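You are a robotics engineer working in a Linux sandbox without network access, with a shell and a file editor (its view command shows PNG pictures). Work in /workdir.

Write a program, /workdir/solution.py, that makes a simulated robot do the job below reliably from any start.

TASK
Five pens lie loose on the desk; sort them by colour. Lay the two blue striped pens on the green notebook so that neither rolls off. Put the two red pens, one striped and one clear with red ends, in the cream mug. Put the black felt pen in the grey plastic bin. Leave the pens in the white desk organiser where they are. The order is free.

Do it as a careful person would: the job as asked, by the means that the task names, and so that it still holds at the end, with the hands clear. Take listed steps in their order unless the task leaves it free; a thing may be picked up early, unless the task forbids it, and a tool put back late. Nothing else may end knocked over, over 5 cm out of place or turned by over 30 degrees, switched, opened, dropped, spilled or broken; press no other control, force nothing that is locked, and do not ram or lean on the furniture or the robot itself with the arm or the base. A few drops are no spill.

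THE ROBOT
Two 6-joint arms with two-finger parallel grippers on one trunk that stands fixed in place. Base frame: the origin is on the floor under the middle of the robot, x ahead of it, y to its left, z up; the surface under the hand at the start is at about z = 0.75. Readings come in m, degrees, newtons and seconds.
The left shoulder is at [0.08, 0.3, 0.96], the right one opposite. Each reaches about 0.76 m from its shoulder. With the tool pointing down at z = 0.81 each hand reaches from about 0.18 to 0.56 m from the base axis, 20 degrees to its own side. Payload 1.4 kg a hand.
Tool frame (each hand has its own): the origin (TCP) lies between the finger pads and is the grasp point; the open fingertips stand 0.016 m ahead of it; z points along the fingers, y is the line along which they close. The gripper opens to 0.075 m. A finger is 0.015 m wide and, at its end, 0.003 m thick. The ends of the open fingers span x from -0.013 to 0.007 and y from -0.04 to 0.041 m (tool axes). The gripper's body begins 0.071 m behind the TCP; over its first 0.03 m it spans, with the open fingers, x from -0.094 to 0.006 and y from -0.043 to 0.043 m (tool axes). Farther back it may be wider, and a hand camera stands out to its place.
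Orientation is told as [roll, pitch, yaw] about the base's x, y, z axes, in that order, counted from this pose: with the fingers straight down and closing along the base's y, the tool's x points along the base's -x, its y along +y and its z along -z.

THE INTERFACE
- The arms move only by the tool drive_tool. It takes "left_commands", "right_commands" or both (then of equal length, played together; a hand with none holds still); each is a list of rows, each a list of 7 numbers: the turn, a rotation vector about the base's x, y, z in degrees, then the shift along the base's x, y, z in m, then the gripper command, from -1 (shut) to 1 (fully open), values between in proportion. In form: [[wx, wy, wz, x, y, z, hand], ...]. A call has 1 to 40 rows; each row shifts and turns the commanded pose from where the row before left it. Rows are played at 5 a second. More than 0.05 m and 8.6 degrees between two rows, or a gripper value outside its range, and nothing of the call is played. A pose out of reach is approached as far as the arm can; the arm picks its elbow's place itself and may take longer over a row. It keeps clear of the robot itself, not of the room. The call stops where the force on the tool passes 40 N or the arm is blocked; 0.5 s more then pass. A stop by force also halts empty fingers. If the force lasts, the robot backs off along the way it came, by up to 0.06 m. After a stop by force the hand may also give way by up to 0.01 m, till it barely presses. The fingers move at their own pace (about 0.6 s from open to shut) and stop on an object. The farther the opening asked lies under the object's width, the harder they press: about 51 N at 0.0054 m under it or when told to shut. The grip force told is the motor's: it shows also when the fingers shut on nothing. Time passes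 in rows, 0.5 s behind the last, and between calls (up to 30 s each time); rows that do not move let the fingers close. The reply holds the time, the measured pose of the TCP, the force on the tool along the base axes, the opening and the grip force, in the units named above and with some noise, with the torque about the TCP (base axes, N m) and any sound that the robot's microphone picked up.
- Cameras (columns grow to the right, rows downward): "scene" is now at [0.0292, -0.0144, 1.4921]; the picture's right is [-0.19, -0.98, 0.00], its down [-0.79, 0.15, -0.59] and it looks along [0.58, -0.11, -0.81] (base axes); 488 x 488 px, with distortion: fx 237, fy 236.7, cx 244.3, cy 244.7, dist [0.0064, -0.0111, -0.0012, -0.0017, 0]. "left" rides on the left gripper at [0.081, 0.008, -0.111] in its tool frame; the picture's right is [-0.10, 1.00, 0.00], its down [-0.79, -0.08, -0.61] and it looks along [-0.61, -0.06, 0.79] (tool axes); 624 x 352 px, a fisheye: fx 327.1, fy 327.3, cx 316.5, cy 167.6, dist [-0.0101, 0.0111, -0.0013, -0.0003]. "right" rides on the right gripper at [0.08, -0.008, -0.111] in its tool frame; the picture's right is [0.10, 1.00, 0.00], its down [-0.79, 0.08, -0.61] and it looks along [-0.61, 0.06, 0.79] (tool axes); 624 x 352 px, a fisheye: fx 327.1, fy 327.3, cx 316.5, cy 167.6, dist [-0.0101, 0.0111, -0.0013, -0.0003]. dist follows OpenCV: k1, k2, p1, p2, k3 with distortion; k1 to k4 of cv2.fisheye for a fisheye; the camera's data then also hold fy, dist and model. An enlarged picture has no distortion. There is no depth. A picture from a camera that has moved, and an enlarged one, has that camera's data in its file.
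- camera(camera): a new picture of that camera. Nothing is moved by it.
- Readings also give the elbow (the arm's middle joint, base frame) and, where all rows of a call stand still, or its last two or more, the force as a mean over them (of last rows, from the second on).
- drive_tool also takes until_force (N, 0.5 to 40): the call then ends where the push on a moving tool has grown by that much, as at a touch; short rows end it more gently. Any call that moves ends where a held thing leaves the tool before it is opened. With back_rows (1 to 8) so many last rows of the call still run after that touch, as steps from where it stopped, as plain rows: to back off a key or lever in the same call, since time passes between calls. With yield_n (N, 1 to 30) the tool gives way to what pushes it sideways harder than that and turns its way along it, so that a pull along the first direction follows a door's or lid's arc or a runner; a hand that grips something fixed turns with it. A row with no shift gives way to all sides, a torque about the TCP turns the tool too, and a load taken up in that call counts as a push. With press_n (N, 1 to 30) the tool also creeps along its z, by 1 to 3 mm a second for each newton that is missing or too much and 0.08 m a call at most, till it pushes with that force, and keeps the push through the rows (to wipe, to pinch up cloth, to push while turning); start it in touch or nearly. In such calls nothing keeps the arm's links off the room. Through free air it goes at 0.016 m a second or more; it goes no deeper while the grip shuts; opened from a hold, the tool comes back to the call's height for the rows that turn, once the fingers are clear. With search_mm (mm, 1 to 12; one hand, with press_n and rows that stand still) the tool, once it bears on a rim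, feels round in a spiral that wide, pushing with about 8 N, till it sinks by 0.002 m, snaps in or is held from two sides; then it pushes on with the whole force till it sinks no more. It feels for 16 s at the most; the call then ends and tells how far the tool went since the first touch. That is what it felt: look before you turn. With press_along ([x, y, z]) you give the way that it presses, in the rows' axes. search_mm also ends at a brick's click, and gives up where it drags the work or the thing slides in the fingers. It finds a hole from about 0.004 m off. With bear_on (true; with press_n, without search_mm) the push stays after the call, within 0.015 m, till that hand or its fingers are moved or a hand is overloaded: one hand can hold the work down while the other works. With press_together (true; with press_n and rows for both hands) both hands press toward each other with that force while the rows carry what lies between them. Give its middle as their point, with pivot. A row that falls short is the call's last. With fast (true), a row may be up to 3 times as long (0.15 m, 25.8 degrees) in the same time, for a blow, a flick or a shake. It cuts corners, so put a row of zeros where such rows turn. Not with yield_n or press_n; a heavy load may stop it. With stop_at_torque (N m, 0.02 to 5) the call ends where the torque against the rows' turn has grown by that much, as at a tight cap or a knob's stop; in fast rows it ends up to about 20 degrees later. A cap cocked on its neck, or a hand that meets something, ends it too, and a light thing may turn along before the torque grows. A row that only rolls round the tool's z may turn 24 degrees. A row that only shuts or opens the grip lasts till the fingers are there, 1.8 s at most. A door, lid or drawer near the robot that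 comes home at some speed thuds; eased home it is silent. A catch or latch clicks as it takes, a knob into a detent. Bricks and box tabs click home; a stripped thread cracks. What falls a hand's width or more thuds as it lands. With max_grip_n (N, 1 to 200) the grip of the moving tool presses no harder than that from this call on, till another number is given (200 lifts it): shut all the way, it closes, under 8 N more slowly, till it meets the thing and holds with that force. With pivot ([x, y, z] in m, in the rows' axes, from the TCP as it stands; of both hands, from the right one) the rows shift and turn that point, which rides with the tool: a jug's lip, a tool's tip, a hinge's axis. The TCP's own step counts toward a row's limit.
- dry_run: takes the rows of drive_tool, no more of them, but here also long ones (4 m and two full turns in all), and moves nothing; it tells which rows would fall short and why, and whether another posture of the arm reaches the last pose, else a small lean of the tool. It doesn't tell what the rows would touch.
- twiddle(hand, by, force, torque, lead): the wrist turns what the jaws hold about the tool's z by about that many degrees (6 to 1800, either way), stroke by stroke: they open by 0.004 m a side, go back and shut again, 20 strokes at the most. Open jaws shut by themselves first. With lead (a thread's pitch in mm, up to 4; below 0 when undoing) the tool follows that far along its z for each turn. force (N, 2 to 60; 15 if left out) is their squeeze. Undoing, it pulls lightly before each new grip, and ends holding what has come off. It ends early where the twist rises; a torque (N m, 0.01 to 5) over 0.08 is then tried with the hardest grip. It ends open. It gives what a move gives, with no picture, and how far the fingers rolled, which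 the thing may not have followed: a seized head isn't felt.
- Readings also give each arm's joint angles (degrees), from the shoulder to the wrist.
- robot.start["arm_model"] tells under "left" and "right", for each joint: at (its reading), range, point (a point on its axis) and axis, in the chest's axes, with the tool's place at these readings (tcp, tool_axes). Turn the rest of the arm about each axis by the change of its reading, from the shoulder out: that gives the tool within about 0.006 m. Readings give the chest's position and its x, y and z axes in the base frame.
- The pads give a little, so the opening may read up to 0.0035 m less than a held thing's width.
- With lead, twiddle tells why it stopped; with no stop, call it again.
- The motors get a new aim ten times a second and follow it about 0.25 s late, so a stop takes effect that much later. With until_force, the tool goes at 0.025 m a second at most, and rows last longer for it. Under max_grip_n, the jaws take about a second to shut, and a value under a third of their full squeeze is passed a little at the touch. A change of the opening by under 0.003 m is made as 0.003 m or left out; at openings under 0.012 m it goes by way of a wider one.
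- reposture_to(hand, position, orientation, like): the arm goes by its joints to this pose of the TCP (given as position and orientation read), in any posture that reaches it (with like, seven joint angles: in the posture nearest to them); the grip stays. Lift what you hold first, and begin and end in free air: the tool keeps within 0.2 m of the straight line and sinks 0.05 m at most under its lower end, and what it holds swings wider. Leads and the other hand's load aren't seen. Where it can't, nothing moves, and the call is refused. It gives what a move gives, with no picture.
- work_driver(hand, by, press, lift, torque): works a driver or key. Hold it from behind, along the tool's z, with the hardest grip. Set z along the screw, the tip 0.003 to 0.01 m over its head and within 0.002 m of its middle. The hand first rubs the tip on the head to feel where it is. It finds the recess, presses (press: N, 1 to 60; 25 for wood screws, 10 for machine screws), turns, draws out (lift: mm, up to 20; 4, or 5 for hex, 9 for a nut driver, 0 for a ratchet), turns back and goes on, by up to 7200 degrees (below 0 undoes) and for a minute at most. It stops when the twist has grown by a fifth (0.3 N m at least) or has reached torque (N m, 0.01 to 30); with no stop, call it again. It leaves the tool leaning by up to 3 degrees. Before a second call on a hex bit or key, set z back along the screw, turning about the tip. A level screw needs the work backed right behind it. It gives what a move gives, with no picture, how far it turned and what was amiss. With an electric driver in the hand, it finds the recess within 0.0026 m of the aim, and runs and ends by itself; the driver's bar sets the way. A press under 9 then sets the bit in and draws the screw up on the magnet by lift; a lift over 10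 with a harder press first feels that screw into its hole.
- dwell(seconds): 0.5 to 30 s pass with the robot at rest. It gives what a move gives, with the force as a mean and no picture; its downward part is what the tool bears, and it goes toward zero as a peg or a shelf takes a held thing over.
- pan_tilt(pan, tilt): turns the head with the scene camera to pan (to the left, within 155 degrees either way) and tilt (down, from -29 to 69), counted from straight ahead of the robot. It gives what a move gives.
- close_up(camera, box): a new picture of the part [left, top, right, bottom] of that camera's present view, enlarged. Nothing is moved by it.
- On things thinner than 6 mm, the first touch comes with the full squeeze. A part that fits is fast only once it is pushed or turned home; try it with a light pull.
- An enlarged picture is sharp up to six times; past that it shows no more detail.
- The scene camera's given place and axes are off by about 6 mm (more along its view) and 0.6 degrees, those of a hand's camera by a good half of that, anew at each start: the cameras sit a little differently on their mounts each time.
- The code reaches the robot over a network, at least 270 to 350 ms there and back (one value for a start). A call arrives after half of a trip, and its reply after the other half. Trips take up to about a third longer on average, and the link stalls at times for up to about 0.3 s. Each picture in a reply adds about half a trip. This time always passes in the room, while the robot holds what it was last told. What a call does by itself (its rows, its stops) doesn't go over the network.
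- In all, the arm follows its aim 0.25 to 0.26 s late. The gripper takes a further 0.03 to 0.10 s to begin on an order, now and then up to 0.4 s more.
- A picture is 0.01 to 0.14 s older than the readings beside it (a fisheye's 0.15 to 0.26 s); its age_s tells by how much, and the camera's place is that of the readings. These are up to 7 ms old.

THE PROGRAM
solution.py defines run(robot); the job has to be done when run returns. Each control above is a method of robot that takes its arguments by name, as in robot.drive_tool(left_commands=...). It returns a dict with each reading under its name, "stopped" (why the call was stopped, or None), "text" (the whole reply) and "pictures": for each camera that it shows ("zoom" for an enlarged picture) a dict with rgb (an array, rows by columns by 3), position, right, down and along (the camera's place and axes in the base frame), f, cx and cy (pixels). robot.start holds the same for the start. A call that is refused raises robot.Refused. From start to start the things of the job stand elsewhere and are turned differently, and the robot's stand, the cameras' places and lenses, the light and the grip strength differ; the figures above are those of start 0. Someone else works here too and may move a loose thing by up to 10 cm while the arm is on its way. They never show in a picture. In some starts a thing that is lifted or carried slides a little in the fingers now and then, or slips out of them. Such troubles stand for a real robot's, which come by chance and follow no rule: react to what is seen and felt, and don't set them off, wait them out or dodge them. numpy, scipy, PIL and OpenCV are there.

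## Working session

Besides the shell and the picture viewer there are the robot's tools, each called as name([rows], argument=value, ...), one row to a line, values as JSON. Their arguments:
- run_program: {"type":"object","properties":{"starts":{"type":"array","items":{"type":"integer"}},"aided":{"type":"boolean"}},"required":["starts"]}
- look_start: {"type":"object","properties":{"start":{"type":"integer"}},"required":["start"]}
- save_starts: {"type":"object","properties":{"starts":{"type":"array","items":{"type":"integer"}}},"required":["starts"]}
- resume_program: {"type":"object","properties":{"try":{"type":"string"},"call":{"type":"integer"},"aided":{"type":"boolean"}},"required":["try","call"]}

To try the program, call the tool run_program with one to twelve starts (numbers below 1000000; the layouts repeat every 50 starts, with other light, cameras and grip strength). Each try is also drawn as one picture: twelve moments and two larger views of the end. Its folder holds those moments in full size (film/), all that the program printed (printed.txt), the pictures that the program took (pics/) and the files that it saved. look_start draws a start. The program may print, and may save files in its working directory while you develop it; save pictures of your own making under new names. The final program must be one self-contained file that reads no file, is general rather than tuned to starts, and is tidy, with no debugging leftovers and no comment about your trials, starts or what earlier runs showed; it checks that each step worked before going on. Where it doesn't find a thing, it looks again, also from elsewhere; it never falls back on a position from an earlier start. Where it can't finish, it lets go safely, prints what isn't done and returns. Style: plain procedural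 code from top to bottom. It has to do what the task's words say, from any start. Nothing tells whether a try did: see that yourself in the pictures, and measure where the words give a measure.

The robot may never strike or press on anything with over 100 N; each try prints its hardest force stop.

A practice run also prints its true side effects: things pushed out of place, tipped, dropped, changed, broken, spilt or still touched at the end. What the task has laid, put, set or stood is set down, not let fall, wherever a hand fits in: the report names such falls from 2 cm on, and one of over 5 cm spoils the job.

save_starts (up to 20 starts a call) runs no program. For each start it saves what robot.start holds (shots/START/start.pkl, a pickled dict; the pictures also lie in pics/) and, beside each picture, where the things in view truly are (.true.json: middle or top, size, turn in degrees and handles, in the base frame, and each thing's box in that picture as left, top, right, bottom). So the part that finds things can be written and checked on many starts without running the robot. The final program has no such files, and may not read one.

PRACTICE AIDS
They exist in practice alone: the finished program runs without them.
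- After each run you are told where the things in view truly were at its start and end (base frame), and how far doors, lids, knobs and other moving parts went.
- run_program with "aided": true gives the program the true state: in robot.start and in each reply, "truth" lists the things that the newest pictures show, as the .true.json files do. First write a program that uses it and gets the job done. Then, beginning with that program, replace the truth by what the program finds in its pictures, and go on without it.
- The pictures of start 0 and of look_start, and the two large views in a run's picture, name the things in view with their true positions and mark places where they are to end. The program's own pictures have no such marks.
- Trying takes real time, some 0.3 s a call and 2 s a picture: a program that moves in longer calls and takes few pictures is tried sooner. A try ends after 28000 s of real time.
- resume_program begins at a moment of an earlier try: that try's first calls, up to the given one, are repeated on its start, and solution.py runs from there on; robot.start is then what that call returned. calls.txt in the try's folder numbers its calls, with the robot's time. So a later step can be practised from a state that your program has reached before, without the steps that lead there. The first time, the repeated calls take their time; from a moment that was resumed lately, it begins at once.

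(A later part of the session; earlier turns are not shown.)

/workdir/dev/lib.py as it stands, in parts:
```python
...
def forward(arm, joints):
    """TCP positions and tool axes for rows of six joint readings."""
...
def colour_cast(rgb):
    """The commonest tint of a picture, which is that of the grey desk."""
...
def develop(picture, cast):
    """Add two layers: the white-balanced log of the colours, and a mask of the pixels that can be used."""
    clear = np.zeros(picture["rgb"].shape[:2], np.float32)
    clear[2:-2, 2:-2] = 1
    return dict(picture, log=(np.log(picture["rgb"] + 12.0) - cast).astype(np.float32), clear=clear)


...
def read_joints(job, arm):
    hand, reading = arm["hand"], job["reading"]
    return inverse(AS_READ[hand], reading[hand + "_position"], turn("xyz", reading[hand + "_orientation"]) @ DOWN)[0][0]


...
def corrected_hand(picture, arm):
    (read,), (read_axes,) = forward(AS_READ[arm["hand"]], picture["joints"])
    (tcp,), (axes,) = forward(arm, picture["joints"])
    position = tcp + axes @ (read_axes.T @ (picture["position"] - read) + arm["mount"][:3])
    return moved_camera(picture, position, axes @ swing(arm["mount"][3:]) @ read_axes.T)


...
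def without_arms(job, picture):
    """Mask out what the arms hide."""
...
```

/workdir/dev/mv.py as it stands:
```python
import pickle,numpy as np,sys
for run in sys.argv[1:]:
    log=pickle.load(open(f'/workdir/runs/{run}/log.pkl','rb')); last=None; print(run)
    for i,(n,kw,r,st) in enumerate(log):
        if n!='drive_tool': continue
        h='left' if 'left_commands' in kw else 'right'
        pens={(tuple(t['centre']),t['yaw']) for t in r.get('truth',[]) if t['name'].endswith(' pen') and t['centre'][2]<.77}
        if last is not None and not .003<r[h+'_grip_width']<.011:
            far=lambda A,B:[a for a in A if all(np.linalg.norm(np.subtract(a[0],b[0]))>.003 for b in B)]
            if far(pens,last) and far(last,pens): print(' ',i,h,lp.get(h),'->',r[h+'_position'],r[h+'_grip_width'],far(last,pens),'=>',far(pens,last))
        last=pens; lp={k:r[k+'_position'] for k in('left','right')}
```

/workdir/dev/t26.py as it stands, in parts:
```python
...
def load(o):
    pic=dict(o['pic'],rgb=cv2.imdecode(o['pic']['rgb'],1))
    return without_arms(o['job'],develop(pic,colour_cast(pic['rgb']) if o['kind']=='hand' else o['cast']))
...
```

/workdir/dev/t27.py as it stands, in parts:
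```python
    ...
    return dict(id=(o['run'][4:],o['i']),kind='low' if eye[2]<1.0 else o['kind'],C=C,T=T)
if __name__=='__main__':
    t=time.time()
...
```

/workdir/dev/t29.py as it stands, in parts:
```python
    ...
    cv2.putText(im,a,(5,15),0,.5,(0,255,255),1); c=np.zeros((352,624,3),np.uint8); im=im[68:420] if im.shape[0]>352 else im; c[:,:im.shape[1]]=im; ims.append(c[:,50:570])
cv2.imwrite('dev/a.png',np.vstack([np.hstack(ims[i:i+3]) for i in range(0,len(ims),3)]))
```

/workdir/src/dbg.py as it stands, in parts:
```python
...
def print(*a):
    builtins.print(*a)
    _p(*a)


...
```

```bash
cd /workdir; for s in 55 57; do echo == $s; cut -c1-260 runs/015_start$s/dbg.txt | awk '!/survey/ || NR<4' | head -44; done
```

```text
== 55
[16] survey t=9  not [-11.  -5.] y-180 0.93 mug [-11.  -5.] y3 0.63 bin [-9. -3.] y-0 0.87 blu/d(360,-92,-0,0.6) blu/d(360,-32,-0,0.5) bla/d(360,27,-0,0.9) red/d(360,87,-0,0.6) red/d(361,147,-0,0.5)
[54] cal 034333233133 ([0.1, -0.5, 1.0, -2.0, -3.4, -6.6], [-5.0, 1.0, 1.0]) ([0.0, 0.0, 0.8, 4.4, 1.0, -3.8], [22.0, -7.0, -2.0])
[61] survey t=105  not [-7. -3.] y180 0.94 mug [-4. -4.] y3 0.64 bin [-2. -3.] y-1 0.87 blu/d(364,-91,-0,0.6) blu/d(365,-31,-0,0.5) bla/d(365,29,-1,0.9) red/d(366,89,-1,0.6) red/d(366,149,-1,0.5)
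[61] plan blue notebook right 0 [0.    1.329] cost 6 com [ 0.401 -0.215  0.767] [ 11.  33. 109.  31.  -1. -40.]
[80]    picked sees [0.2 0.4] views 1 touch True -0 err [ 2.  1. -1.] tool [-2.  2.  1.] tilt 88/89 z 0.792 foot 0.785 w 0.0069
[84]    moved? False weight 62/81 ratio 0.92
[96]    release touch True 1 err [2. 0. 0.] tool [-1.  1. -0.] tilt 89/90 z 0.768 foot 0.763 w 0.0069
[107] plan blue notebook right -1 [0.    0.161] cost 6 com [ 0.379 -0.255  0.767] [  5.  29. 116.  29.  -1. -33.]
[126]    picked sees [-0.7  1.1] views 1 touch True -0 err [ 3.  2. -1.] tool [-3.  3.  1.] tilt 89/89 z 0.79 foot 0.784 w 0.0069
[129]    moved? False weight 69/87 ratio 0.96
[141]    release touch True 0 err [ 3.  1. -0.] tool [-2.  3.  0.] tilt 90/90 z 0.767 foot 0.762 w 0.0069
[151] plan red mug right 179 [ -0.042 -20.661] cost 6 com [0.53  0.206 0.828] [ 62.  73.  47. -18. -64. -12.]
[151] Setback: the red pen is not where it was
[165] !! not arrived
[165] plan red mug right 179 [ -0.042 -20.834] cost 6 com [0.532 0.206 0.828] [ 61.  66.  62. -31. -53.  -7.]
[165] Setback: the red pen is not where it was
[178] !! not arrived
[178] plan red mug right 179 [ -0.049 -22.   ] cost 10 com [0.53  0.204 0.828] [ 60.  62.  67. -31. -50.  -7.]
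[178] Setback: the red pen is not where it was
[191] !! not arrived
[191] plan red mug right 179 [ -0.049 -21.995] cost 10 com [0.531 0.203 0.828] [ 57.  57.  79. -40. -35.  -3.]
[191] Setback: the red pen is not where it was
[204] !! not arrived
[204] plan black bin left -1 [ 0.008 27.203] cost 1 com [0.577 0.025 0.756] [-31.  70.  46.  41.  14.  32.]
[221]    picked sees [0.  0.4] views 1 touch True 6 err [-1. -0. -6.] tool [ 3. -0.  5.] tilt 89/89 z 0.784 foot 0.778 w 0.0067
[224]    moved? False weight 151/188 ratio 0.94
[233]    release touch True 9 err [-4. -1. -7.] tool [ 7. -1.  5.] tilt 90/90 z 0.758 foot 0.754 w 0.0067
[245] plan red mug right 179 [ -0.042 -20.831] cost 6 com [0.53  0.204 0.828] [ 59.  62.  72. -38. -45.  -4.]
[245] Setback: the red pen is not where it was
[260] !! not arrived
[260] plan red mug right 179 [ -0.042 -20.835] cost 6 com [0.532 0.205 0.828] [ 57.  59.  78. -43. -36.  -2.]
[260] Setback: the red pen is not where it was
[276] !! not arrived
[276] plan red mug right 179 [ -0.049 -22.   ] cost 10 com [0.53  0.204 0.828] [ 58.  59.  75. -38. -41.  -4.]
[276] Setback: the red pen is not where it was
[291] !! not arrived
[291] plan red mug right 179 [ -0.049 -22.   ] cost 10 com [0.532 0.207 0.828] [ 61.  67.  57. -23. -57. -10.]
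[291] Setback: the red pen is not where it was
[306] !! not arrived
[306] plan red mug right 179 [ -0.042 -20.668] cost 6 com [0.53  0.204 0.828] [ 60.  62.  70. -37. -47.  -5.]
[306] Setback: the red pen is not where it was
[321] !! not arrived
[321] plan red mug right 179 [ -0.042 -20.831] cost 6 com [0.531 0.203 0.828] [ 57.  58.  80. -44. -33.  -2.]
[321] Setback: the red pen is not where it was
== 57
[16] survey t=9  not [-8.  7.] y1 0.71 mug [-20.  -5.] y-66 0.74 bin [-16.   5.] y-0 0.82 blu/d(406,-84,-0,0.6) blu/d(407,-25,0,0.5) bla/d(407,34,-0,0.8) red/d(407,93,-0,0.7) red/d(407,153,-0,0.5)
[54] cal 434333433233 ([0.1, -0.2, 0.8, -3.9, -0.4, 1.5], [-11.0, -3.0, 7.0]) ([-0.1, -0.2, 0.9, 1.9, 0.4, -2.0], [12.0, 1.0, 1.0])
[62] survey t=109  not [5. 0.] y-178 0.74 mug [-3. -4.] y2 0.76 bin [0. 2.] y0 0.85 blu/d(419,-88,0,0.6) blu/d(419,-28,-0,0.5) bla/d(419,31,-0,0.7) red/d(419,91,-0,0.7) red/d(419,150,-0,0.6)
[62] plan blue notebook right 0 [0.    1.912] cost 6 com [ 0.39  -0.255  0.767] [  2.  27. 121.  29.  -2. -91.]
[83] Setback: the fingers did not close on a pen
[96] !! not arrived
[96] plan blue notebook right 0 [ 0.054 15.574] cost 9 com [ 0.434 -0.243  0.767] [  0.  33. 110.  34.  15.  88.]
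[114]    picked sees [-4.3 -0.8] views 1 touch True 3 err [-1. -1. -3.] tool [ 2. -1.  3.] tilt 89/90 z 0.793 foot 0.786 w 0.0065
[117]    moved? False weight 102/116 ratio 0.87
[128]    release touch True 2 err [ 1. -1. -2.] tool [ 2. -1.  2.] tilt 90/90 z 0.767 foot 0.761 w 0.0065
[139] plan blue notebook right 0 [0.005 6.918] cost 6 com [ 0.389 -0.252  0.767] [   6.   26.  121.   32.   -7. -102.]
[158]    picked sees [-1.7 -0.9] views 1 touch True 3 err [-1. -1. -3.] tool [ 2. -1.  3.] tilt 89/89 z 0.788 foot 0.782 w 0.0069
[161]    moved? False weight 85/111 ratio 0.87
[172]    release touch True 2 err [ 3.  0. -2.] tool [1. 3. 2.] tilt 90/90 z 0.767 foot 0.763 w 0.0069
[183] plan red mug left 0 [-0.038  0.557] cost 5 com [0.687 0.262 0.828] [ -2.  51.  94. -40.  -8.  -3.]
[201]    picked sees [-1.5  1.4] views 1 touch True 2 err [-0. -2. -2.] tool [ 0. -2.  2.] tilt 88/88 z 0.787 foot 0.78 w 0.007
[206]    moved? False weight 71/76 ratio 1.02
[218]    release touch True -1 err [-1. -6.  1.] tool [-1. -6. -0.] tilt 167/13 z 0.829 foot 0.757 w 0.007
[229] plan red mug left 0 [-0.038  0.392] cost 5 com [0.687 0.26  0.828] [  2.  53.  90. -36. -25.  -7.]
[250]    picked sees [-1.  -0.1] views 1 touch True 3 err [-2. -0. -3.] tool [ 2. -0.  3.] tilt 88/89 z 0.784 foot 0.778 w 0.007
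[254]    moved? False weight 69/74 ratio 0.99
[256] Setback: something holds the left hand back
[259] Stopped: the left hand can't get clear
[259] Not done: a black pen still lies on the desk; a red pen was not found
```

```bash
cd /workdir; for s in 106 167 52 101; do echo == $s; cut -c1-200 runs/015_start$s/dbg.txt | awk '!/survey/ || NR==3' | head -44; done; grep -h survey runs/015_start{101,106}/dbg.txt | sed 's/.*mug/mug/; s/bin.*//' | tr '\n' ' '; cat dev/tw.py
```

```text
== 106
[54] cal 434334424332 ([0.1, -0.9, 1.4, 0.8, 0.5, -1.6], [10.0, -4.0, 3.0]) ([0.1, -0.4, 1.1, 0.7, -3.2, 3.8], [7.0, 6.0, -5.0])
[61] survey t=115  not [-1. -2.] y-180 0.92 mug [-0. -6.] y1 0.77 bin [ 0. -2.] y-0 0.80 blu/d(369,-91,0,0.6) blu/d(369,-32,-0,0.5) bla/d(369,29,-0,0.8) red/d(369,88,-0,0.6) red/d(369,148,0,0.5)
[61] plan blue notebook right 0 [0.003 3.653] cost 6 com [ 0.391 -0.261  0.767] [  4.  32. 112.  32.   3. -19.]
[79] Setback: the fingers did not close on a pen
[92] !! not arrived
[92] plan blue notebook left -1 [ 0.028 35.513] cost 8 com [ 0.388 -0.261  0.767] [-64.  69.  48.  27.  11.  18.]
[109]    picked sees [ 7.  -0.8] views 1 touch True 8 err [-10.   1.  -8.] tool [13.  1.  1.] tilt 89/89 z 0.771 foot 0.764 w 0.0064
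[112]    moved? False weight 42/85 ratio 0.75
[122]    release touch True 11 err [-11.   6. -12.] tool [17. -3.  2.] tilt 90/90 z 0.767 foot 0.762 w 0.0064
[133] plan blue notebook right 0 [0.002 2.888] cost 6 com [ 0.362 -0.298  0.767] [ -5.  27. 121.  30.   2. -42.]
[151]    picked sees [-0.   0.5] views 1 touch True 3 err [-1.  1. -3.] tool [2. 1. 3.] tilt 89/89 z 0.786 foot 0.78 w 0.007
[154]    moved? False weight 67/87 ratio 0.96
[165]    release touch True 2 err [ 0.  2. -2.] tool [1. 2. 2.] tilt 90/90 z 0.767 foot 0.763 w 0.007
[175] plan red mug right 180 [ -0.042 -16.672] cost 6 com [0.521 0.33  0.828] [ 56.  79.  42. -28.  -9.  -6.]
[191]    picked sees [-3.3  3.2] views 1 touch True 6 err [ 4. -0. -7.] tool [ 2. -0.  8.] tilt 89/89 z 0.779 foot 0.774 w 0.007
[192] !! in hand [ 2. -0.  8. -0.] -> err [ -5.   7. -13.] tool [13.  8.  2.] tilt 13/13 z 0.934 foot 0.862 w 0.007
[193] !! force 18
[196]    moved? False weight 33/78 ratio 1.04
[203]    release touch True 13 err [ -2.   4. -14.] tool [13.  4.  2.] tilt 14/14 z 0.828 foot 0.756 w 0.007
[214] !! not arrived
[214] !! elsewhere ['red pen']
[262] plan red mug right 180 [ -0.042 -16.672] cost 6 com [0.522 0.33  0.828] [ 52.  78.  44. -30.   7.  -4.]
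[279] Setback: the fingers did not close on a pen
[292] !! not arrived
[292] !! elsewhere ['red pen']
[340] plan black bin left 0 [ 0.01  21.858] cost 1 com [0.575 0.04  0.756] [-25.  74.  36.  56. -19. -66.]
[357]    picked sees [-1.2  0.1] views 1 touch True 5 err [-3. -0. -6.] tool [ 5. -0.  4.] tilt 89/89 z 0.786 foot 0.779 w 0.0064
[358] !! in hand [ 5. -0.  4. -0.] -> err [-7. -2. -5.] tool [-0. -8.  4.] tilt 91/88 z 0.9 foot 0.893 w 0.0064
[360]    moved? False weight 157/187 ratio 0.92
[370]    release touch True 8 err [-6.  1. -6.] tool [ 3. -6.  4.] tilt 90/90 z 0.758 foot 0.752 w 0.0064
[380] !! elsewhere ['red pen']
[428] plan red mug right 180 [ -0.042 -16.672] cost 6 com [0.522 0.33  0.828] [ 52.  78.  44. -30.   7.  -4.]
[445]    picked sees [-5.  1.] views 1 touch True 5 err [ 2.  0. -6.] tool [-0. -0.  6.] tilt 89/89 z 0.784 foot 0.779 w 0.007
[446] !! in hand [-0. -0.  6. -0.] -> err [ -5.   7. -11.] tool [11.  8.  3.] tilt 13/13 z 0.936 foot 0.864 w 0.007
[447] !! force 17
[448]    moved? False weight 67/80 ratio 1.02
[458]    release touch True 21 err [ -4.   6. -10.] tool [10.  7.  3.] tilt 15/15 z 0.84 foot 0.769 w 0.007
[467] !! elsewhere ['red pen']
[515] Not done: a red pen was not found
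== 167
[54] cal 434333434233 ([0.1, -0.4, 1.5, -0.3, -1.0, -3.0], [6.0, -4.0, 5.0]) ([-0.1, -0.3, 0.8, 0.4, 0.8, -0.7], [6.0, -2.0, 2.0])
[61] survey t=111  not [7. 4.] y1 0.95 mug [-5.  3.] y0 0.78 bin [1. 3.] y0 0.85 blu/d(370,-39,1,0.5) blu/d(369,21,0,0.4) bla/d(369,81,1,0.7) red/d(368,140,1,0.7) red/d(367,200,1,0.5)
[61] plan blue notebook right 1 [ 0.009 11.937] cost 6 com [ 0.406 -0.282  0.767] [  4.  28. 119.  23.  -7. -36.]
[78]    picked sees [-5.  -2.2] views 1 touch True 4 err [ 0.  2. -4.] tool [1. 2. 4.] tilt 89/90 z 0.789 foot 0.784 w 0.0074
[82]    moved? False weight 72/96 ratio 0.88
[93]    release touch True 3 err [ 2.  3. -3.] tool [0. 4. 3.] tilt 90/89 z 0.767 foot 0.763 w 0.0074
[104] plan blue notebook right 1 [ 0.009 11.945] cost 6 com [ 0.379 -0.318  0.767] [ -2.  24. 126.  19.  -7. -31.]
[123]    picked sees [-3.3 -1.6] views 1 touch True 5 err [-2.  0. -5.] tool [3. 0. 5.] tilt 88/89 z 0.784 foot 0.778 w 0.0074
[127]    moved? False weight 83/101 ratio 0.91
[137]    release touch True 4 err [ 1.  4. -4.] tool [2. 4. 4.] tilt 90/89 z 0.767 foot 0.763 w 0.0074
[147] plan red mug left 1 [ 0.052 16.672] cost 14 com [0.602 0.328 0.835] [-15.  69.  45.  66.  61. -81.]
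[164] Setback: the fingers did not close on a pen
[177] !! not arrived
[177] plan red mug left 1 [ 0.046 31.765] cost 7 com [0.604 0.315 0.828] [ 17.  62.  52.  60. -45.  97.]
[195]    picked sees [0.  0.4] views 1 touch True 6 err [ 0. -1. -7.] tool [ 4. -1.  6.] tilt 89/90 z 0.783 foot 0.777 w 0.0067
[197] !! force 14
[198]    moved? False weight 63/67 ratio 1.10
[208]    release touch True 3 err [ 0. -8. -3.] tool [4. 2. 7.] tilt 12/12 z 0.829 foot 0.756 w 0.0067
[218] plan red mug left 1 [ 0.055 16.328] cost 16 com [0.607 0.312 0.836] [ 18.  72.  36.  72. -57.  90.]
[239]    picked sees [-1.3  0.8] views 1 touch True 6 err [-5. -1. -6.] tool [ 6. -1.  5.] tilt 89/90 z 0.791 foot 0.786 w 0.0074
[242]    moved? False weight 71/75 ratio 1.04
[253]    release touch True 3 err [-0. -9. -0.] tool [5. 3. 7.] tilt 15/17 z 0.839 foot 0.767 w 0.0074
[263] plan black bin left 1 [ 0.009 17.6  ] cost 0 com [0.551 0.074 0.756] [-26.  62.  59.  42.   7.  27.]
[282]    picked sees [-1.6  0.2] views 1 touch True 5 err [-1. -0. -6.] tool [ 3. -0.  5.] tilt 89/89 z 0.789 foot 0.784 w 0.0074
[285]    moved? False weight 151/182 ratio 0.93
[293]    release touch True 7 err [-5. -4. -5.] tool [ 6. -4.  3.] tilt 90/90 z 0.758 foot 0.754 w 0.0074
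[302] All five pens are sorted.
== 52
[54] cal 023333022332 ([-0.0, -1.2, 0.9, -1.6, 2.8, -3.0], [-4.0, -7.0, -2.0]) ([-0.1, -1.1, 0.9, 1.1, 0.8, 0.8], [7.0, 1.0, -6.0])
[61] survey t=108  not [0. 0.] y0 0.96 mug [1. 4.] y-1 0.80 bin [2. 1.] y-0 0.73 blu/d(317,-91,0,0.6) blu/d(317,-30,0,0.5) bla/d(317,31,0,0.7) red/d(316,91,0,0.8) red/d(316,152,0,0.6)
[61] plan blue notebook right 0 [ 0. -0.] cost 6 com [ 0.337 -0.333  0.767] [ -7.  27. 121.  31.  -0.  -6.]
[79]    picked sees [0.7 2.2] views 1 touch True 2 err [-0.  2. -2.] tool [0. 2. 2.] tilt 89/89 z 0.792 foot 0.786 w 0.0069
[83]    moved? False weight 95/124 ratio 0.89
[95]    release touch True 1 err [ 1.  1. -1.] tool [-1.  2.  1.] tilt 90/89 z 0.767 foot 0.763 w 0.0069
[106] plan blue notebook right 0 [0.    0.019] cost 6 com [ 0.332 -0.38   0.767] [-16.  28. 120.  32.  -0.   3.]
[124]    picked sees [2.2 1.4] views 1 touch True 3 err [-1.  1. -3.] tool [1. 1. 3.] tilt 89/88 z 0.787 foot 0.781 w 0.0069
[129]    moved? False weight 102/120 ratio 0.96
[141]    release touch True 2 err [ 2.  1. -2.] tool [-2.  1.  2.] tilt 90/89 z 0.767 foot 0.763 w 0.0069
[151] plan red mug left 0 [-0.038  0.535] cost 5 com [0.574 0.269 0.828] [  8.  37. 122. -51. -41.  -7.]
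[168] !! in hand [ 0. -1.  2.  0.] -> err [  1.  -1. -10.] tool [-1. -1. 10.] tilt 98/89 z 0.785 foot 0.77 w 0.0069
[168]    picked sees [ 0.7 -1.5] views 1 touch True 2 err [  1.  -1. -10.] tool [-1. -1. 10.] tilt 98/89 z 0.785 foot 0.77 w 0.0069
[170]    moved? False weight 70/75 ratio 0.95
[182]    release touch True 1 err [ 5. -9.  1.] tool [-3. -5.  8.] tilt 176/12 z 0.83 foot 0.757 w 0.0069
[192] plan red mug left 0 [-0.038  6.347] cost 5 com [0.574 0.274 0.828] [-14.  41. 123. -64.  40.   9.]
[209] !! stopped in row 8 (left hand): the held thing left the tool; the commanded pose is now the measured one [] [[0.3424, 0.0976, 0.8024], [0.2373, -0.526, 0.9567]]
[209] Setback: stopped in row 8 (left hand): the held thing left the tool; the commanded pose is now the measured one
[222] !! not arrived
[222] plan red mug left -1 [-0.038  4.793] cost 5 com [0.574 0.269 0.828] [  9.  39. 124. -62. -41.  -4.]
[239]    picked sees [ 1.5 -1. ] views 1 touch True 3 err [-0.  1. -4.] tool [0. 0. 4.] tilt 89/89 z 0.788 foot 0.781 w 0.0066
[241]    moved? False weight 68/74 ratio 0.98
[252]    release touch True -1 err [-1. -6.  2.] tool [-2. -6.  2.] tilt 166/12 z 0.829 foot 0.757 w 0.0066
[262] plan black bin right 0 [ 0.001 -4.474] cost 0 com [ 0.533 -0.02   0.756] [  26.   67.   52.   56.    3. -111.]
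[281]    picked sees [4.2 0.4] views 1 touch True 5 err [-6.  2. -6.] tool [5. 2. 6.] tilt 89/89 z 0.787 foot 0.781 w 0.0069
[286]    moved? False weight 148/171 ratio 0.97
[287] !! force 14
[294]    release touch True 8 err [-4.  3. -6.] tool [ 3. -4.  6.] tilt 90/90 z 0.758 foot 0.753 w 0.0069
[303] All five pens are sorted.
== 101
[54] cal 034333032332 ([0.2, -0.5, 0.8, 0.8, -1.9, -3.0], [7.0, -2.0, -3.0]) ([-0.2, -0.6, 0.3, -0.0, 1.5, 0.8], [1.0, 3.0, -1.0])
[61] survey t=102  not [1. 2.] y-179 0.95 mug [-0.  1.] y0 0.57 bin [0. 2.] y0 0.77 blu/d(319,-89,1,0.7) blu/d(319,-29,1,0.6) bla/d(318,31,1,0.8) red/d(318,90,1,0.8) red/d(317,150,1,0.6)
[61] plan blue notebook right 1 [-0.    -0.001] cost 6 com [ 0.312 -0.329  0.767] [-14.  21. 132.  28.  -1. -50.]
[79]    picked sees [-1.  -1.1] views 1 touch True 1 err [-2.  1. -1.] tool [2. 1. 1.] tilt 89/89 z 0.792 foot 0.786 w 0.007
[83]    moved? False weight 106/125 ratio 0.93
[94]    release touch True 2 err [ 2.  0. -2.] tool [-1.  2.  2.] tilt 90/90 z 0.767 foot 0.763 w 0.007
[105] plan blue notebook right 1 [0.    0.126] cost 6 com [ 0.355 -0.309  0.767] [ -8.  27. 122.  31.  -1. -56.]
[123]    picked sees [ 1.  -1.2] views 1 touch True 2 err [-3.  2. -2.] tool [3. 2. 2.] tilt 89/89 z 0.791 foot 0.785 w 0.007
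[128]    moved? False weight 115/126 ratio 0.93
[139]    release touch True 2 err [ 2. -0. -2.] tool [-1.  2.  2.] tilt 90/90 z 0.767 foot 0.763 w 0.0069
[149] plan red mug left 1 [-0.038  1.956] cost 5 com [0.534 0.271 0.828] [ 11.  33. 130. -55. -51. -12.]
[167]    picked sees [-1.  -0.2] views 1 touch True 2 err [ 0. -1. -2.] tool [-0. -1.  2.] tilt 88/88 z 0.794 foot 0.787 w 0.0069
[170]    moved? False weight 82/89 ratio 0.99
[181]    release touch True 2 err [ 2. -4. -1.] tool [ 0. -2.  5.] tilt 167/12 z 0.829 foot 0.757 w 0.0069
[191] plan red mug left 1 [-0.038  2.685] cost 5 com [0.535 0.273 0.828] [  3.  31. 141. -71. -20.  -1.]
[212]    picked sees [-0.8 -0.3] views 1 touch True 2 err [-1. -0. -2.] tool [ 1. -0.  2.] tilt 89/89 z 0.791 foot 0.785 w 0.0069
[215]    moved? False weight 80/85 ratio 0.96
[225]    release touch True 3 err [ 1. -3. -2.] tool [ 2. -2.  2.] tilt 167/12 z 0.829 foot 0.757 w 0.0069
[238] !! not arrived
[238] !! elsewhere ['red pen']
[286] plan black bin left 0 [ 0.003 10.745] cost 0 com [0.546 0.06  0.756] [-29.  73.  37.  63.  -7. -63.]
[304]    picked sees [-0.5 -0.3] views 1 touch True 4 err [-1. -0. -4.] tool [ 2. -0.  4.] tilt 89/89 z 0.788 foot 0.782 w 0.0069
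[307]    moved? False weight 151/178 ratio 0.97
[314]    release touch True 7 err [-5. -3. -5.] tool [-2. -5.  6.] tilt 90/90 z 0.758 foot 0.754 w 0.0069
[325] !! elsewhere ['red pen']
[373] Not done: a red pen was not found
mug [ 1. -2.] y0 0.56  mug [-0.  1.] y0 0.57  mug [-0.  1.] y4 0.58  mug [-0.  1.] y4 0.57  mug [-0.  1.] y0 0.50  mug [-0.  1.] y0 0.50  mug [-0.  1.] y0 0.50  mug [-0.  1.] y0 0.32  mug [-0.  1.] y0 0.32  mug [ 3. -3.] y5 0.76  mug [-0. -6.] y1 0.77  mug [-0. -6.] y1 0.76  mug [-0. -6.] y1 0.77  mug [-0. -6.] y5 0.77  mug [ 0. -6.] y0 0.76  mug [ 0. -6.] y0 0.76  mug [ 0. -6.] y0 0.76  mug [ 0. -6.] y0 0.76  mug [ 0. -6.] y0 0.76  mug [ 0. -6.] y0 0.76  mug [ 1. -7.] y4 0.72  mug [ 1. -7.] y4 0.72  import json,glob,numpy as np
def truth_world(s):
    T={}
    for f in glob.glob(f'/workdir/shots/{s}/pics/*.true.json'):
        d=json.load(open(f)); d=d if isinstance(d,list) else d['things']
        for t in d: T[(t['name'],round(t['centre'][1],2))]=t
    return world_of(T.values())
def world_of(T):
    w={'pens':[],'mug':None,'bin':None,'notebook':None}
    for t in T:
        c=np.r_[t['centre'][:2],.75]; n=t['name']
        if n=='mug': a=np.radians(t['yaw']); w['mug']={'centre':c-.019*np.array([np.cos(a),np.sin(a),0]),'yaw':t['yaw']}
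        if n=='parts bin': w['bin']={'centre':c,'yaw':t['yaw']-90}
        if n=='notebook': w['notebook']={'centre':c,'yaw':t['yaw']+90}
        if n.endswith(' pen'): w['pens'].append({'centre':np.array(t['centre']),'yaw':t['yaw']+90,'name':n,'support':'desk'})
    w['pens'].sort(key=lambda p:-p['centre'][1])
    for p,c in zip(w['pens'],['red','red','black','blue','blue']): p['colour']=c
    return w
```

```bash
cd /workdir; cat > dev/t31.py <<'E'
import sys,pickle; sys.path.insert(0,'dev')
from lib import *
np.set_printoptions(suppress=True,precision=3,linewidth=220)
log=pickle.load(open(f'runs/{sys.argv[1]}/log.pkl','rb'))
for i in range(int(sys.argv[2]),min(int(sys.argv[3]),len(log))):
    n,kw,r,st=log[i]
    if n!='drive_tool': continue
    h='left' if 'left_commands' in kw else 'right'; rows=np.array(kw[h+'_commands']); arm=[a for a in st['arms'] if a['hand']==h][0]
    p=forward(arm,read_joints({'reading':r},arm))[0][0]
    pens=sorted([t for t in r['truth'] if t['name'].endswith(' pen')],key=lambda t:np.linalg.norm(t['centre']-p))
    print(i,h[0],len(rows),(rows[:,3:6].sum(0)*1000).round(),'q',np.delete(r[h+'_joint angles'],2) if 0 else read_joints({'reading':r},arm).round(),'aim',arm['aim'].round() if len(sys.argv)>4 else '','p',p,'w',r[h+'_grip_width'],'F',np.round(r[h+'_contact_force']),pens and (pens[0]['centre'],pens[0]['yaw']))
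E
python3 dev/t31.py 015_start57 251 260 1; python3 dev/t31.py 015_start167 140 140
```

```text
251 l 22 [239. 162. 160.] q [  2.  40.  85. -17. -24.  -7.] aim [  2.  39.  84. -16. -25.  -7.] p [0.684 0.263 0.971] w 0.007 F [ 4.  0. -0.] ([0.682, 0.257, 0.932], -115.0)
252 l 2 [ 2. -2. 13.] q [  2.  40.  85. -17. -25.  -8.] aim [  2.  39.  84. -16. -25.  -7.] p [0.684 0.261 0.976] w 0.007 F [-2. -0. -2.] ([0.682, 0.255, 0.937], -116.0)
253 l 2 [ 2. -0.  9.] q [  2.  39.  84. -17. -25.  -7.] aim [  2.  39.  84. -16. -25.  -7.] p [0.686 0.261 0.986] w 0.007 F [-1.  0. -3.] ([0.685, 0.255, 0.947], -116.0)
255 l 12 [  1.  -0. -96.] q [  2.  47.  89. -32. -25.  -7.] aim [  2.  50.  90. -33. -25.  -7.] p [0.688 0.262 0.913] w 0.007 F [ 0. -1.  2.] ([0.689, 0.255, 0.875], -116.0)
256 l 4 [ 0. -0. -6.] q [  2.  48.  89. -33. -25.  -7.] aim [  2.  50.  90. -34. -25.  -7.] p [0.689 0.262 0.911] w 0.007 F [-0.  0.  2.] ([0.69, 0.255, 0.873], -116.0)
257 l 12 [ -1.   1. 103.] q [  2.  39.  83. -16. -25.  -7.] aim [  2.  39.  84. -16. -25.  -7.] p [0.686 0.262 0.989] w 0.007 F [ 1. -1. -3.] ([0.686, 0.255, 0.95], -116.0)
258 l 9 [-38.   4.  50.] q [  3.  28.  89. -12. -25.  -7.] aim [  3.  28.  90. -12. -25.  -7.] p [0.653 0.265 1.048] w 0.007 F [ 5. -0.  0.] ([0.653, 0.259, 1.01], -115.0)
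259 l 9 [-31.   3.  56.] q [  3.  19.  90.  -5. -26.  -7.] aim [  3.  18.  92.  -5. -26.  -7.] p [0.621 0.268 1.103] w 0.007 F [ 3. -2. -1.] ([0.621, 0.263, 1.065], -115.0)
```

```bash
cd /workdir; python3 dev/mv.py 015_start{57,106,167,52,54,55,101,111} 2>&1 | cut -c1-240; python3 dev/t31.py 015_start106 190 205 | cut -c1-200
```

```text
015_start57
  67 right [0.4105, -0.0806, 0.8192] -> [0.4143, -0.0795, 0.7893] 0.0338 [((0.417, -0.09, 0.754), -90.0)] => [((0.411, -0.121, 0.754), -90.0)]
015_start106
  65 right [0.328, -0.081, 0.8262] -> [0.3551, -0.0821, 0.8217] 0.0342 [((0.367, -0.09, 0.754), -90.0)] => [((0.451, -0.113, 0.754), -90.0)]
015_start167
  151 left [0.3343, 0.1952, 0.8192] -> [0.2975, 0.1971, 0.8107] 0.0336 [((0.367, 0.2, 0.754), -90.0)] => [((0.446, 0.216, 0.754), -90.0)]
015_start52
  209 left [0.3537, 0.0891, 0.7669] -> [0.3424, 0.0976, 0.8024] 0.0 [((0.317, 0.086, 0.754), -90.0)] => [((0.314, 0.095, 0.754), -91.0)]
015_start54
  275 left [0.6468, -0.0441, 0.7878] -> [0.647, -0.0436, 0.7874] 0.0203 [((0.606, -0.01, 0.767), -130.0)] => [((0.606, -0.012, 0.758), -131.0)]
015_start55
015_start101
015_start111
190 r 3 [0. 0. 0.] q [ 69.  56.  73.  42. -12. 107.] aim  p [0.32  0.152 0.77 ] w 0.007 F [-1. -3.  1.] ([0.367, 0.153, 0.754], -89.0)
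191 r 8 [-14.  -1.  42.] q [ 70.  53.  72.  49. -12. 106.] aim  p [0.308 0.145 0.796] w 0.007 F [ 0.  0. -3.] ([0.357, 0.145, 0.779], -90.0)
192 r 25 [204. 164. 186.] q [ 56.  68.  36. -11.  -8.  -5.] aim  p [0.507 0.315 0.989] w 0.007 F [-5. -7.  0.] ([0.516, 0.335, 0.934], 134.0)
193 r 2 [0. 2. 1.] q [ 56.  69.  34. -11.  -8.  -6.] aim  p [0.507 0.317 0.992] w 0.007 F [-10. -15.  -0.] ([0.518, 0.337, 0.938], 134.0)
194 r 2 [ 0. -0. -2.] q [56. 70. 32. -9. -8. -6.] aim  p [0.509 0.317 0.993] w 0.007 F [1. 2. 1.] ([0.518, 0.337, 0.938], 134.0)
195 r 2 [-1. -0. -2.] q [ 56.  70.  33. -10.  -9.  -6.] aim  p [0.509 0.316 0.981] w 0.007 F [ 0. -1.  0.] ([0.519, 0.333, 0.925], 133.0)
197 r 12 [ -1.   1. -96.] q [ 56.  77.  41. -25.  -9.  -6.] aim  p [0.509 0.317 0.892] w 0.007 F [ 0. -1.  1.] ([0.52, 0.334, 0.837], 133.0)
198 r 4 [-0.  0. -6.] q [ 56.  77.  42. -26. -10.  -6.] aim  p [0.509 0.316 0.889] w 0.007 F [-1. -4.  1.] ([0.52, 0.334, 0.834], 133.0)
199 r 4 [ -0.   0. -10.] q [ 56.  78.  41. -27. -10.  -6.] aim  p [0.51  0.317 0.883] w 0.007 F [0. 0. 2.] ([0.521, 0.335, 0.829], 133.0)
200 r 3 [ 0.  0. -2.] q [ 56.  78.  41. -27. -10.  -6.] aim  p [0.51  0.317 0.882] w 0.007 F [-4. -7.  4.] ([0.521, 0.335, 0.828], 133.0)
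201 r 3 [ 0.  0. -2.] q [ 56.  79.  40. -27. -10.  -6.] aim  p [0.51  0.318 0.882] w 0.007 F [-5. -7.  3.] ([0.521, 0.336, 0.828], 133.0)
202 r 3 [ 0.  0. -2.] q [ 56.  79.  40. -28. -10.  -6.] aim  p [0.51  0.318 0.882] w 0.007 F [ 0. -1.  2.] ([0.522, 0.337, 0.828], 133.0)
203 r 1 [0. 0. 4.] q [ 56.  79.  40. -28. -10.  -6.] aim  p [0.51  0.319 0.883] w 0.007 F [ 6.  9. -1.] ([0.522, 0.337, 0.828], 133.0)
204 r 3 [0. 0. 0.] q [ 56.  79.  41. -27. -10.  -6.] aim  p [0.51  0.317 0.876] w 0.02 F [-2. -4.  2.] ([0.517, 0.335, 0.817], 126.0)
```

```bash
cd /workdir; cat > dev/mkpre.py <<'E'
# collect (last look, pre-touch) picture pairs
import sys,pickle,glob; sys.path.insert(0,'dev')
from lib import *
out=[]
for d in sorted(sum((glob.glob(f'runs/{p}_*') for p in sys.argv[1:]),[])):
    log=pickle.load(open(d+'/log.pkl','rb'))
    for i,(n,kw,r,st) in enumerate(log):
        if st and 'seen' in st:
            js=[j for j in range(i+1,min(i+12,len(log))) if log[j][0]=='camera' and log[j][1]['camera']==kw['camera']]
            if not js: continue
            def pack(k):
                n,kw,r,st=log[k]; h=kw['camera']; job=dict(st,reading={a:b for a,b in r.items() if a!='pictures'}); arm=[a for a in st['arms'] if a['hand']==h][0]
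                return dict(job=job,arm=arm,raw=dict(r['pictures'][h],joints=read_joints(job,arm)),pens=[t for t in r['truth'] if t['name'].endswith(' pen')])
            out.append(dict(id=f'{d[5:]}:{js[0]}',look=pack(i),pre=pack(js[0]),seen=st['seen'],pen=st['pen']))
pickle.dump(out,open('dev/pre.pkl','wb')); print(len(out))
E
python3 dev/mkpre.py 015; cat > dev/t32.py <<'E'
import sys,pickle; sys.path.insert(0,'dev')
from lib import *
P=pickle.load(open('dev/pre.pkl','rb'))
def pic(o):
    raw=dict(o['raw'],rgb=cv2.imdecode(o['raw']['rgb'],1))
    return without_arms(o['job'],dict(develop(corrected_hand(raw,o['arm']),colour_cast(raw['rgb'])),raw=raw))
if __name__=='__main__':
    ims=[]
    for o in P[1::4][:9]:
        p=pic(o['pre']); im=p['rgb'][...,::-1].copy(); cv2.drawContours(im,cv2.findContours((p['clear']>.5).astype(np.uint8),cv2.RETR_LIST,1)[0],-1,(0,255,0),1)
        cv2.putText(im,o['id']+f" {o['pre']['arm']['grip'].round(3)}",(5,20),0,.6,(0,255,255),2); ims.append(im)
    cv2.imwrite('dev/a.png',np.vstack([np.hstack(ims[i:i+3]) for i in (0,3,6)]))
E
python3 dev/t32.py
```

```text
Traceback (most recent call last):
  File "/workdir/dev/mkpre.py", line 14, in <module>
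    out.append(dict(id=f'{d[5:]}:{js[0]}',look=pack(i),pre=pack(js[0]),seen=st['seen'],pen=st['pen']))
                                               ~~~~^^^
  File "/workdir/dev/mkpre.py", line 13, in pack
    return dict(job=job,arm=arm,raw=dict(r['pictures'][h],joints=read_joints(job,arm)),pens=[t for t in r['truth'] if t['name'].endswith(' pen')])
                                                                 ~~~~~~~~~~~^^^^^^^^^
  File "/workdir/dev/lib.py", line 728, in read_joints
    return inverse(AS_READ[hand], reading[hand + "_position"], turn("xyz", reading[hand + "_orientation"]) @ DOWN)[0][0]
                                  ~~~~~~~^^^^^^^^^^^^^^^^^^^^
KeyError: 'right_position'
Traceback (most recent call last):
  File "/workdir/dev/t32.py", line 3, in <module>
    P=pickle.load(open('dev/pre.pkl','rb'))
                  ~~~~^^^^^^^^^^^^^^^^^^^^
FileNotFoundError: [Errno 2] No such file or directory: 'dev/pre.pkl'
```

View /workdir/dev/a.png

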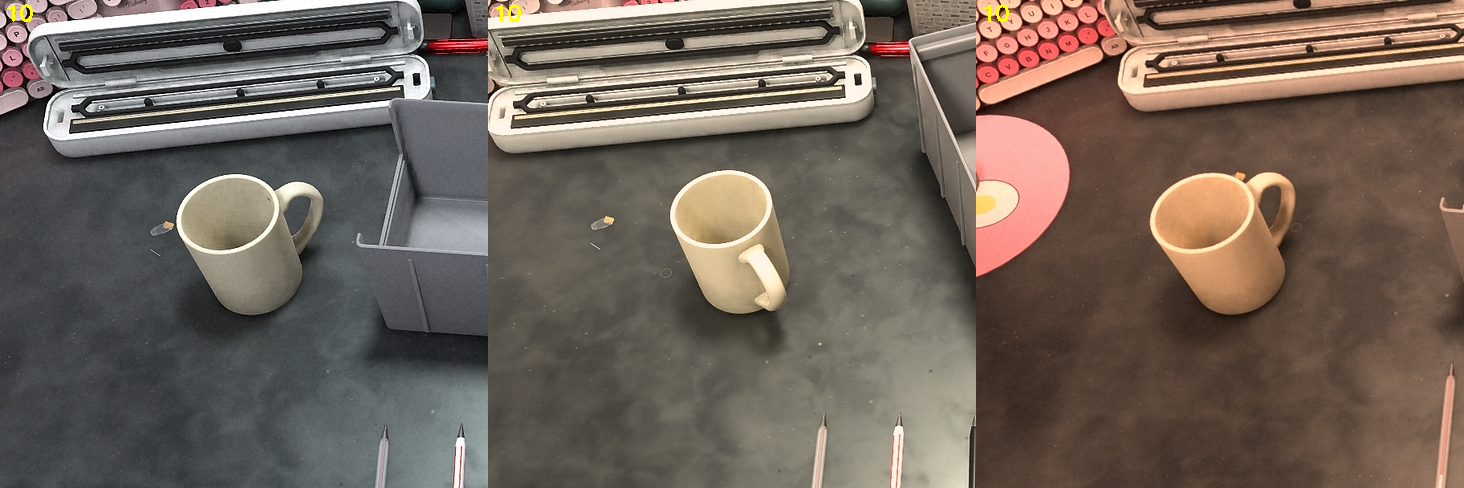

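```bash
cd /workdir; sed -i "s/for a,b in r.items() if a!='pictures'/for a,b in log[k-1][2].items() if a!='pictures'/" dev/mkpre.py; python3 dev/mkpre.py 015 && python3 dev/t32.py
```

```text
42
```

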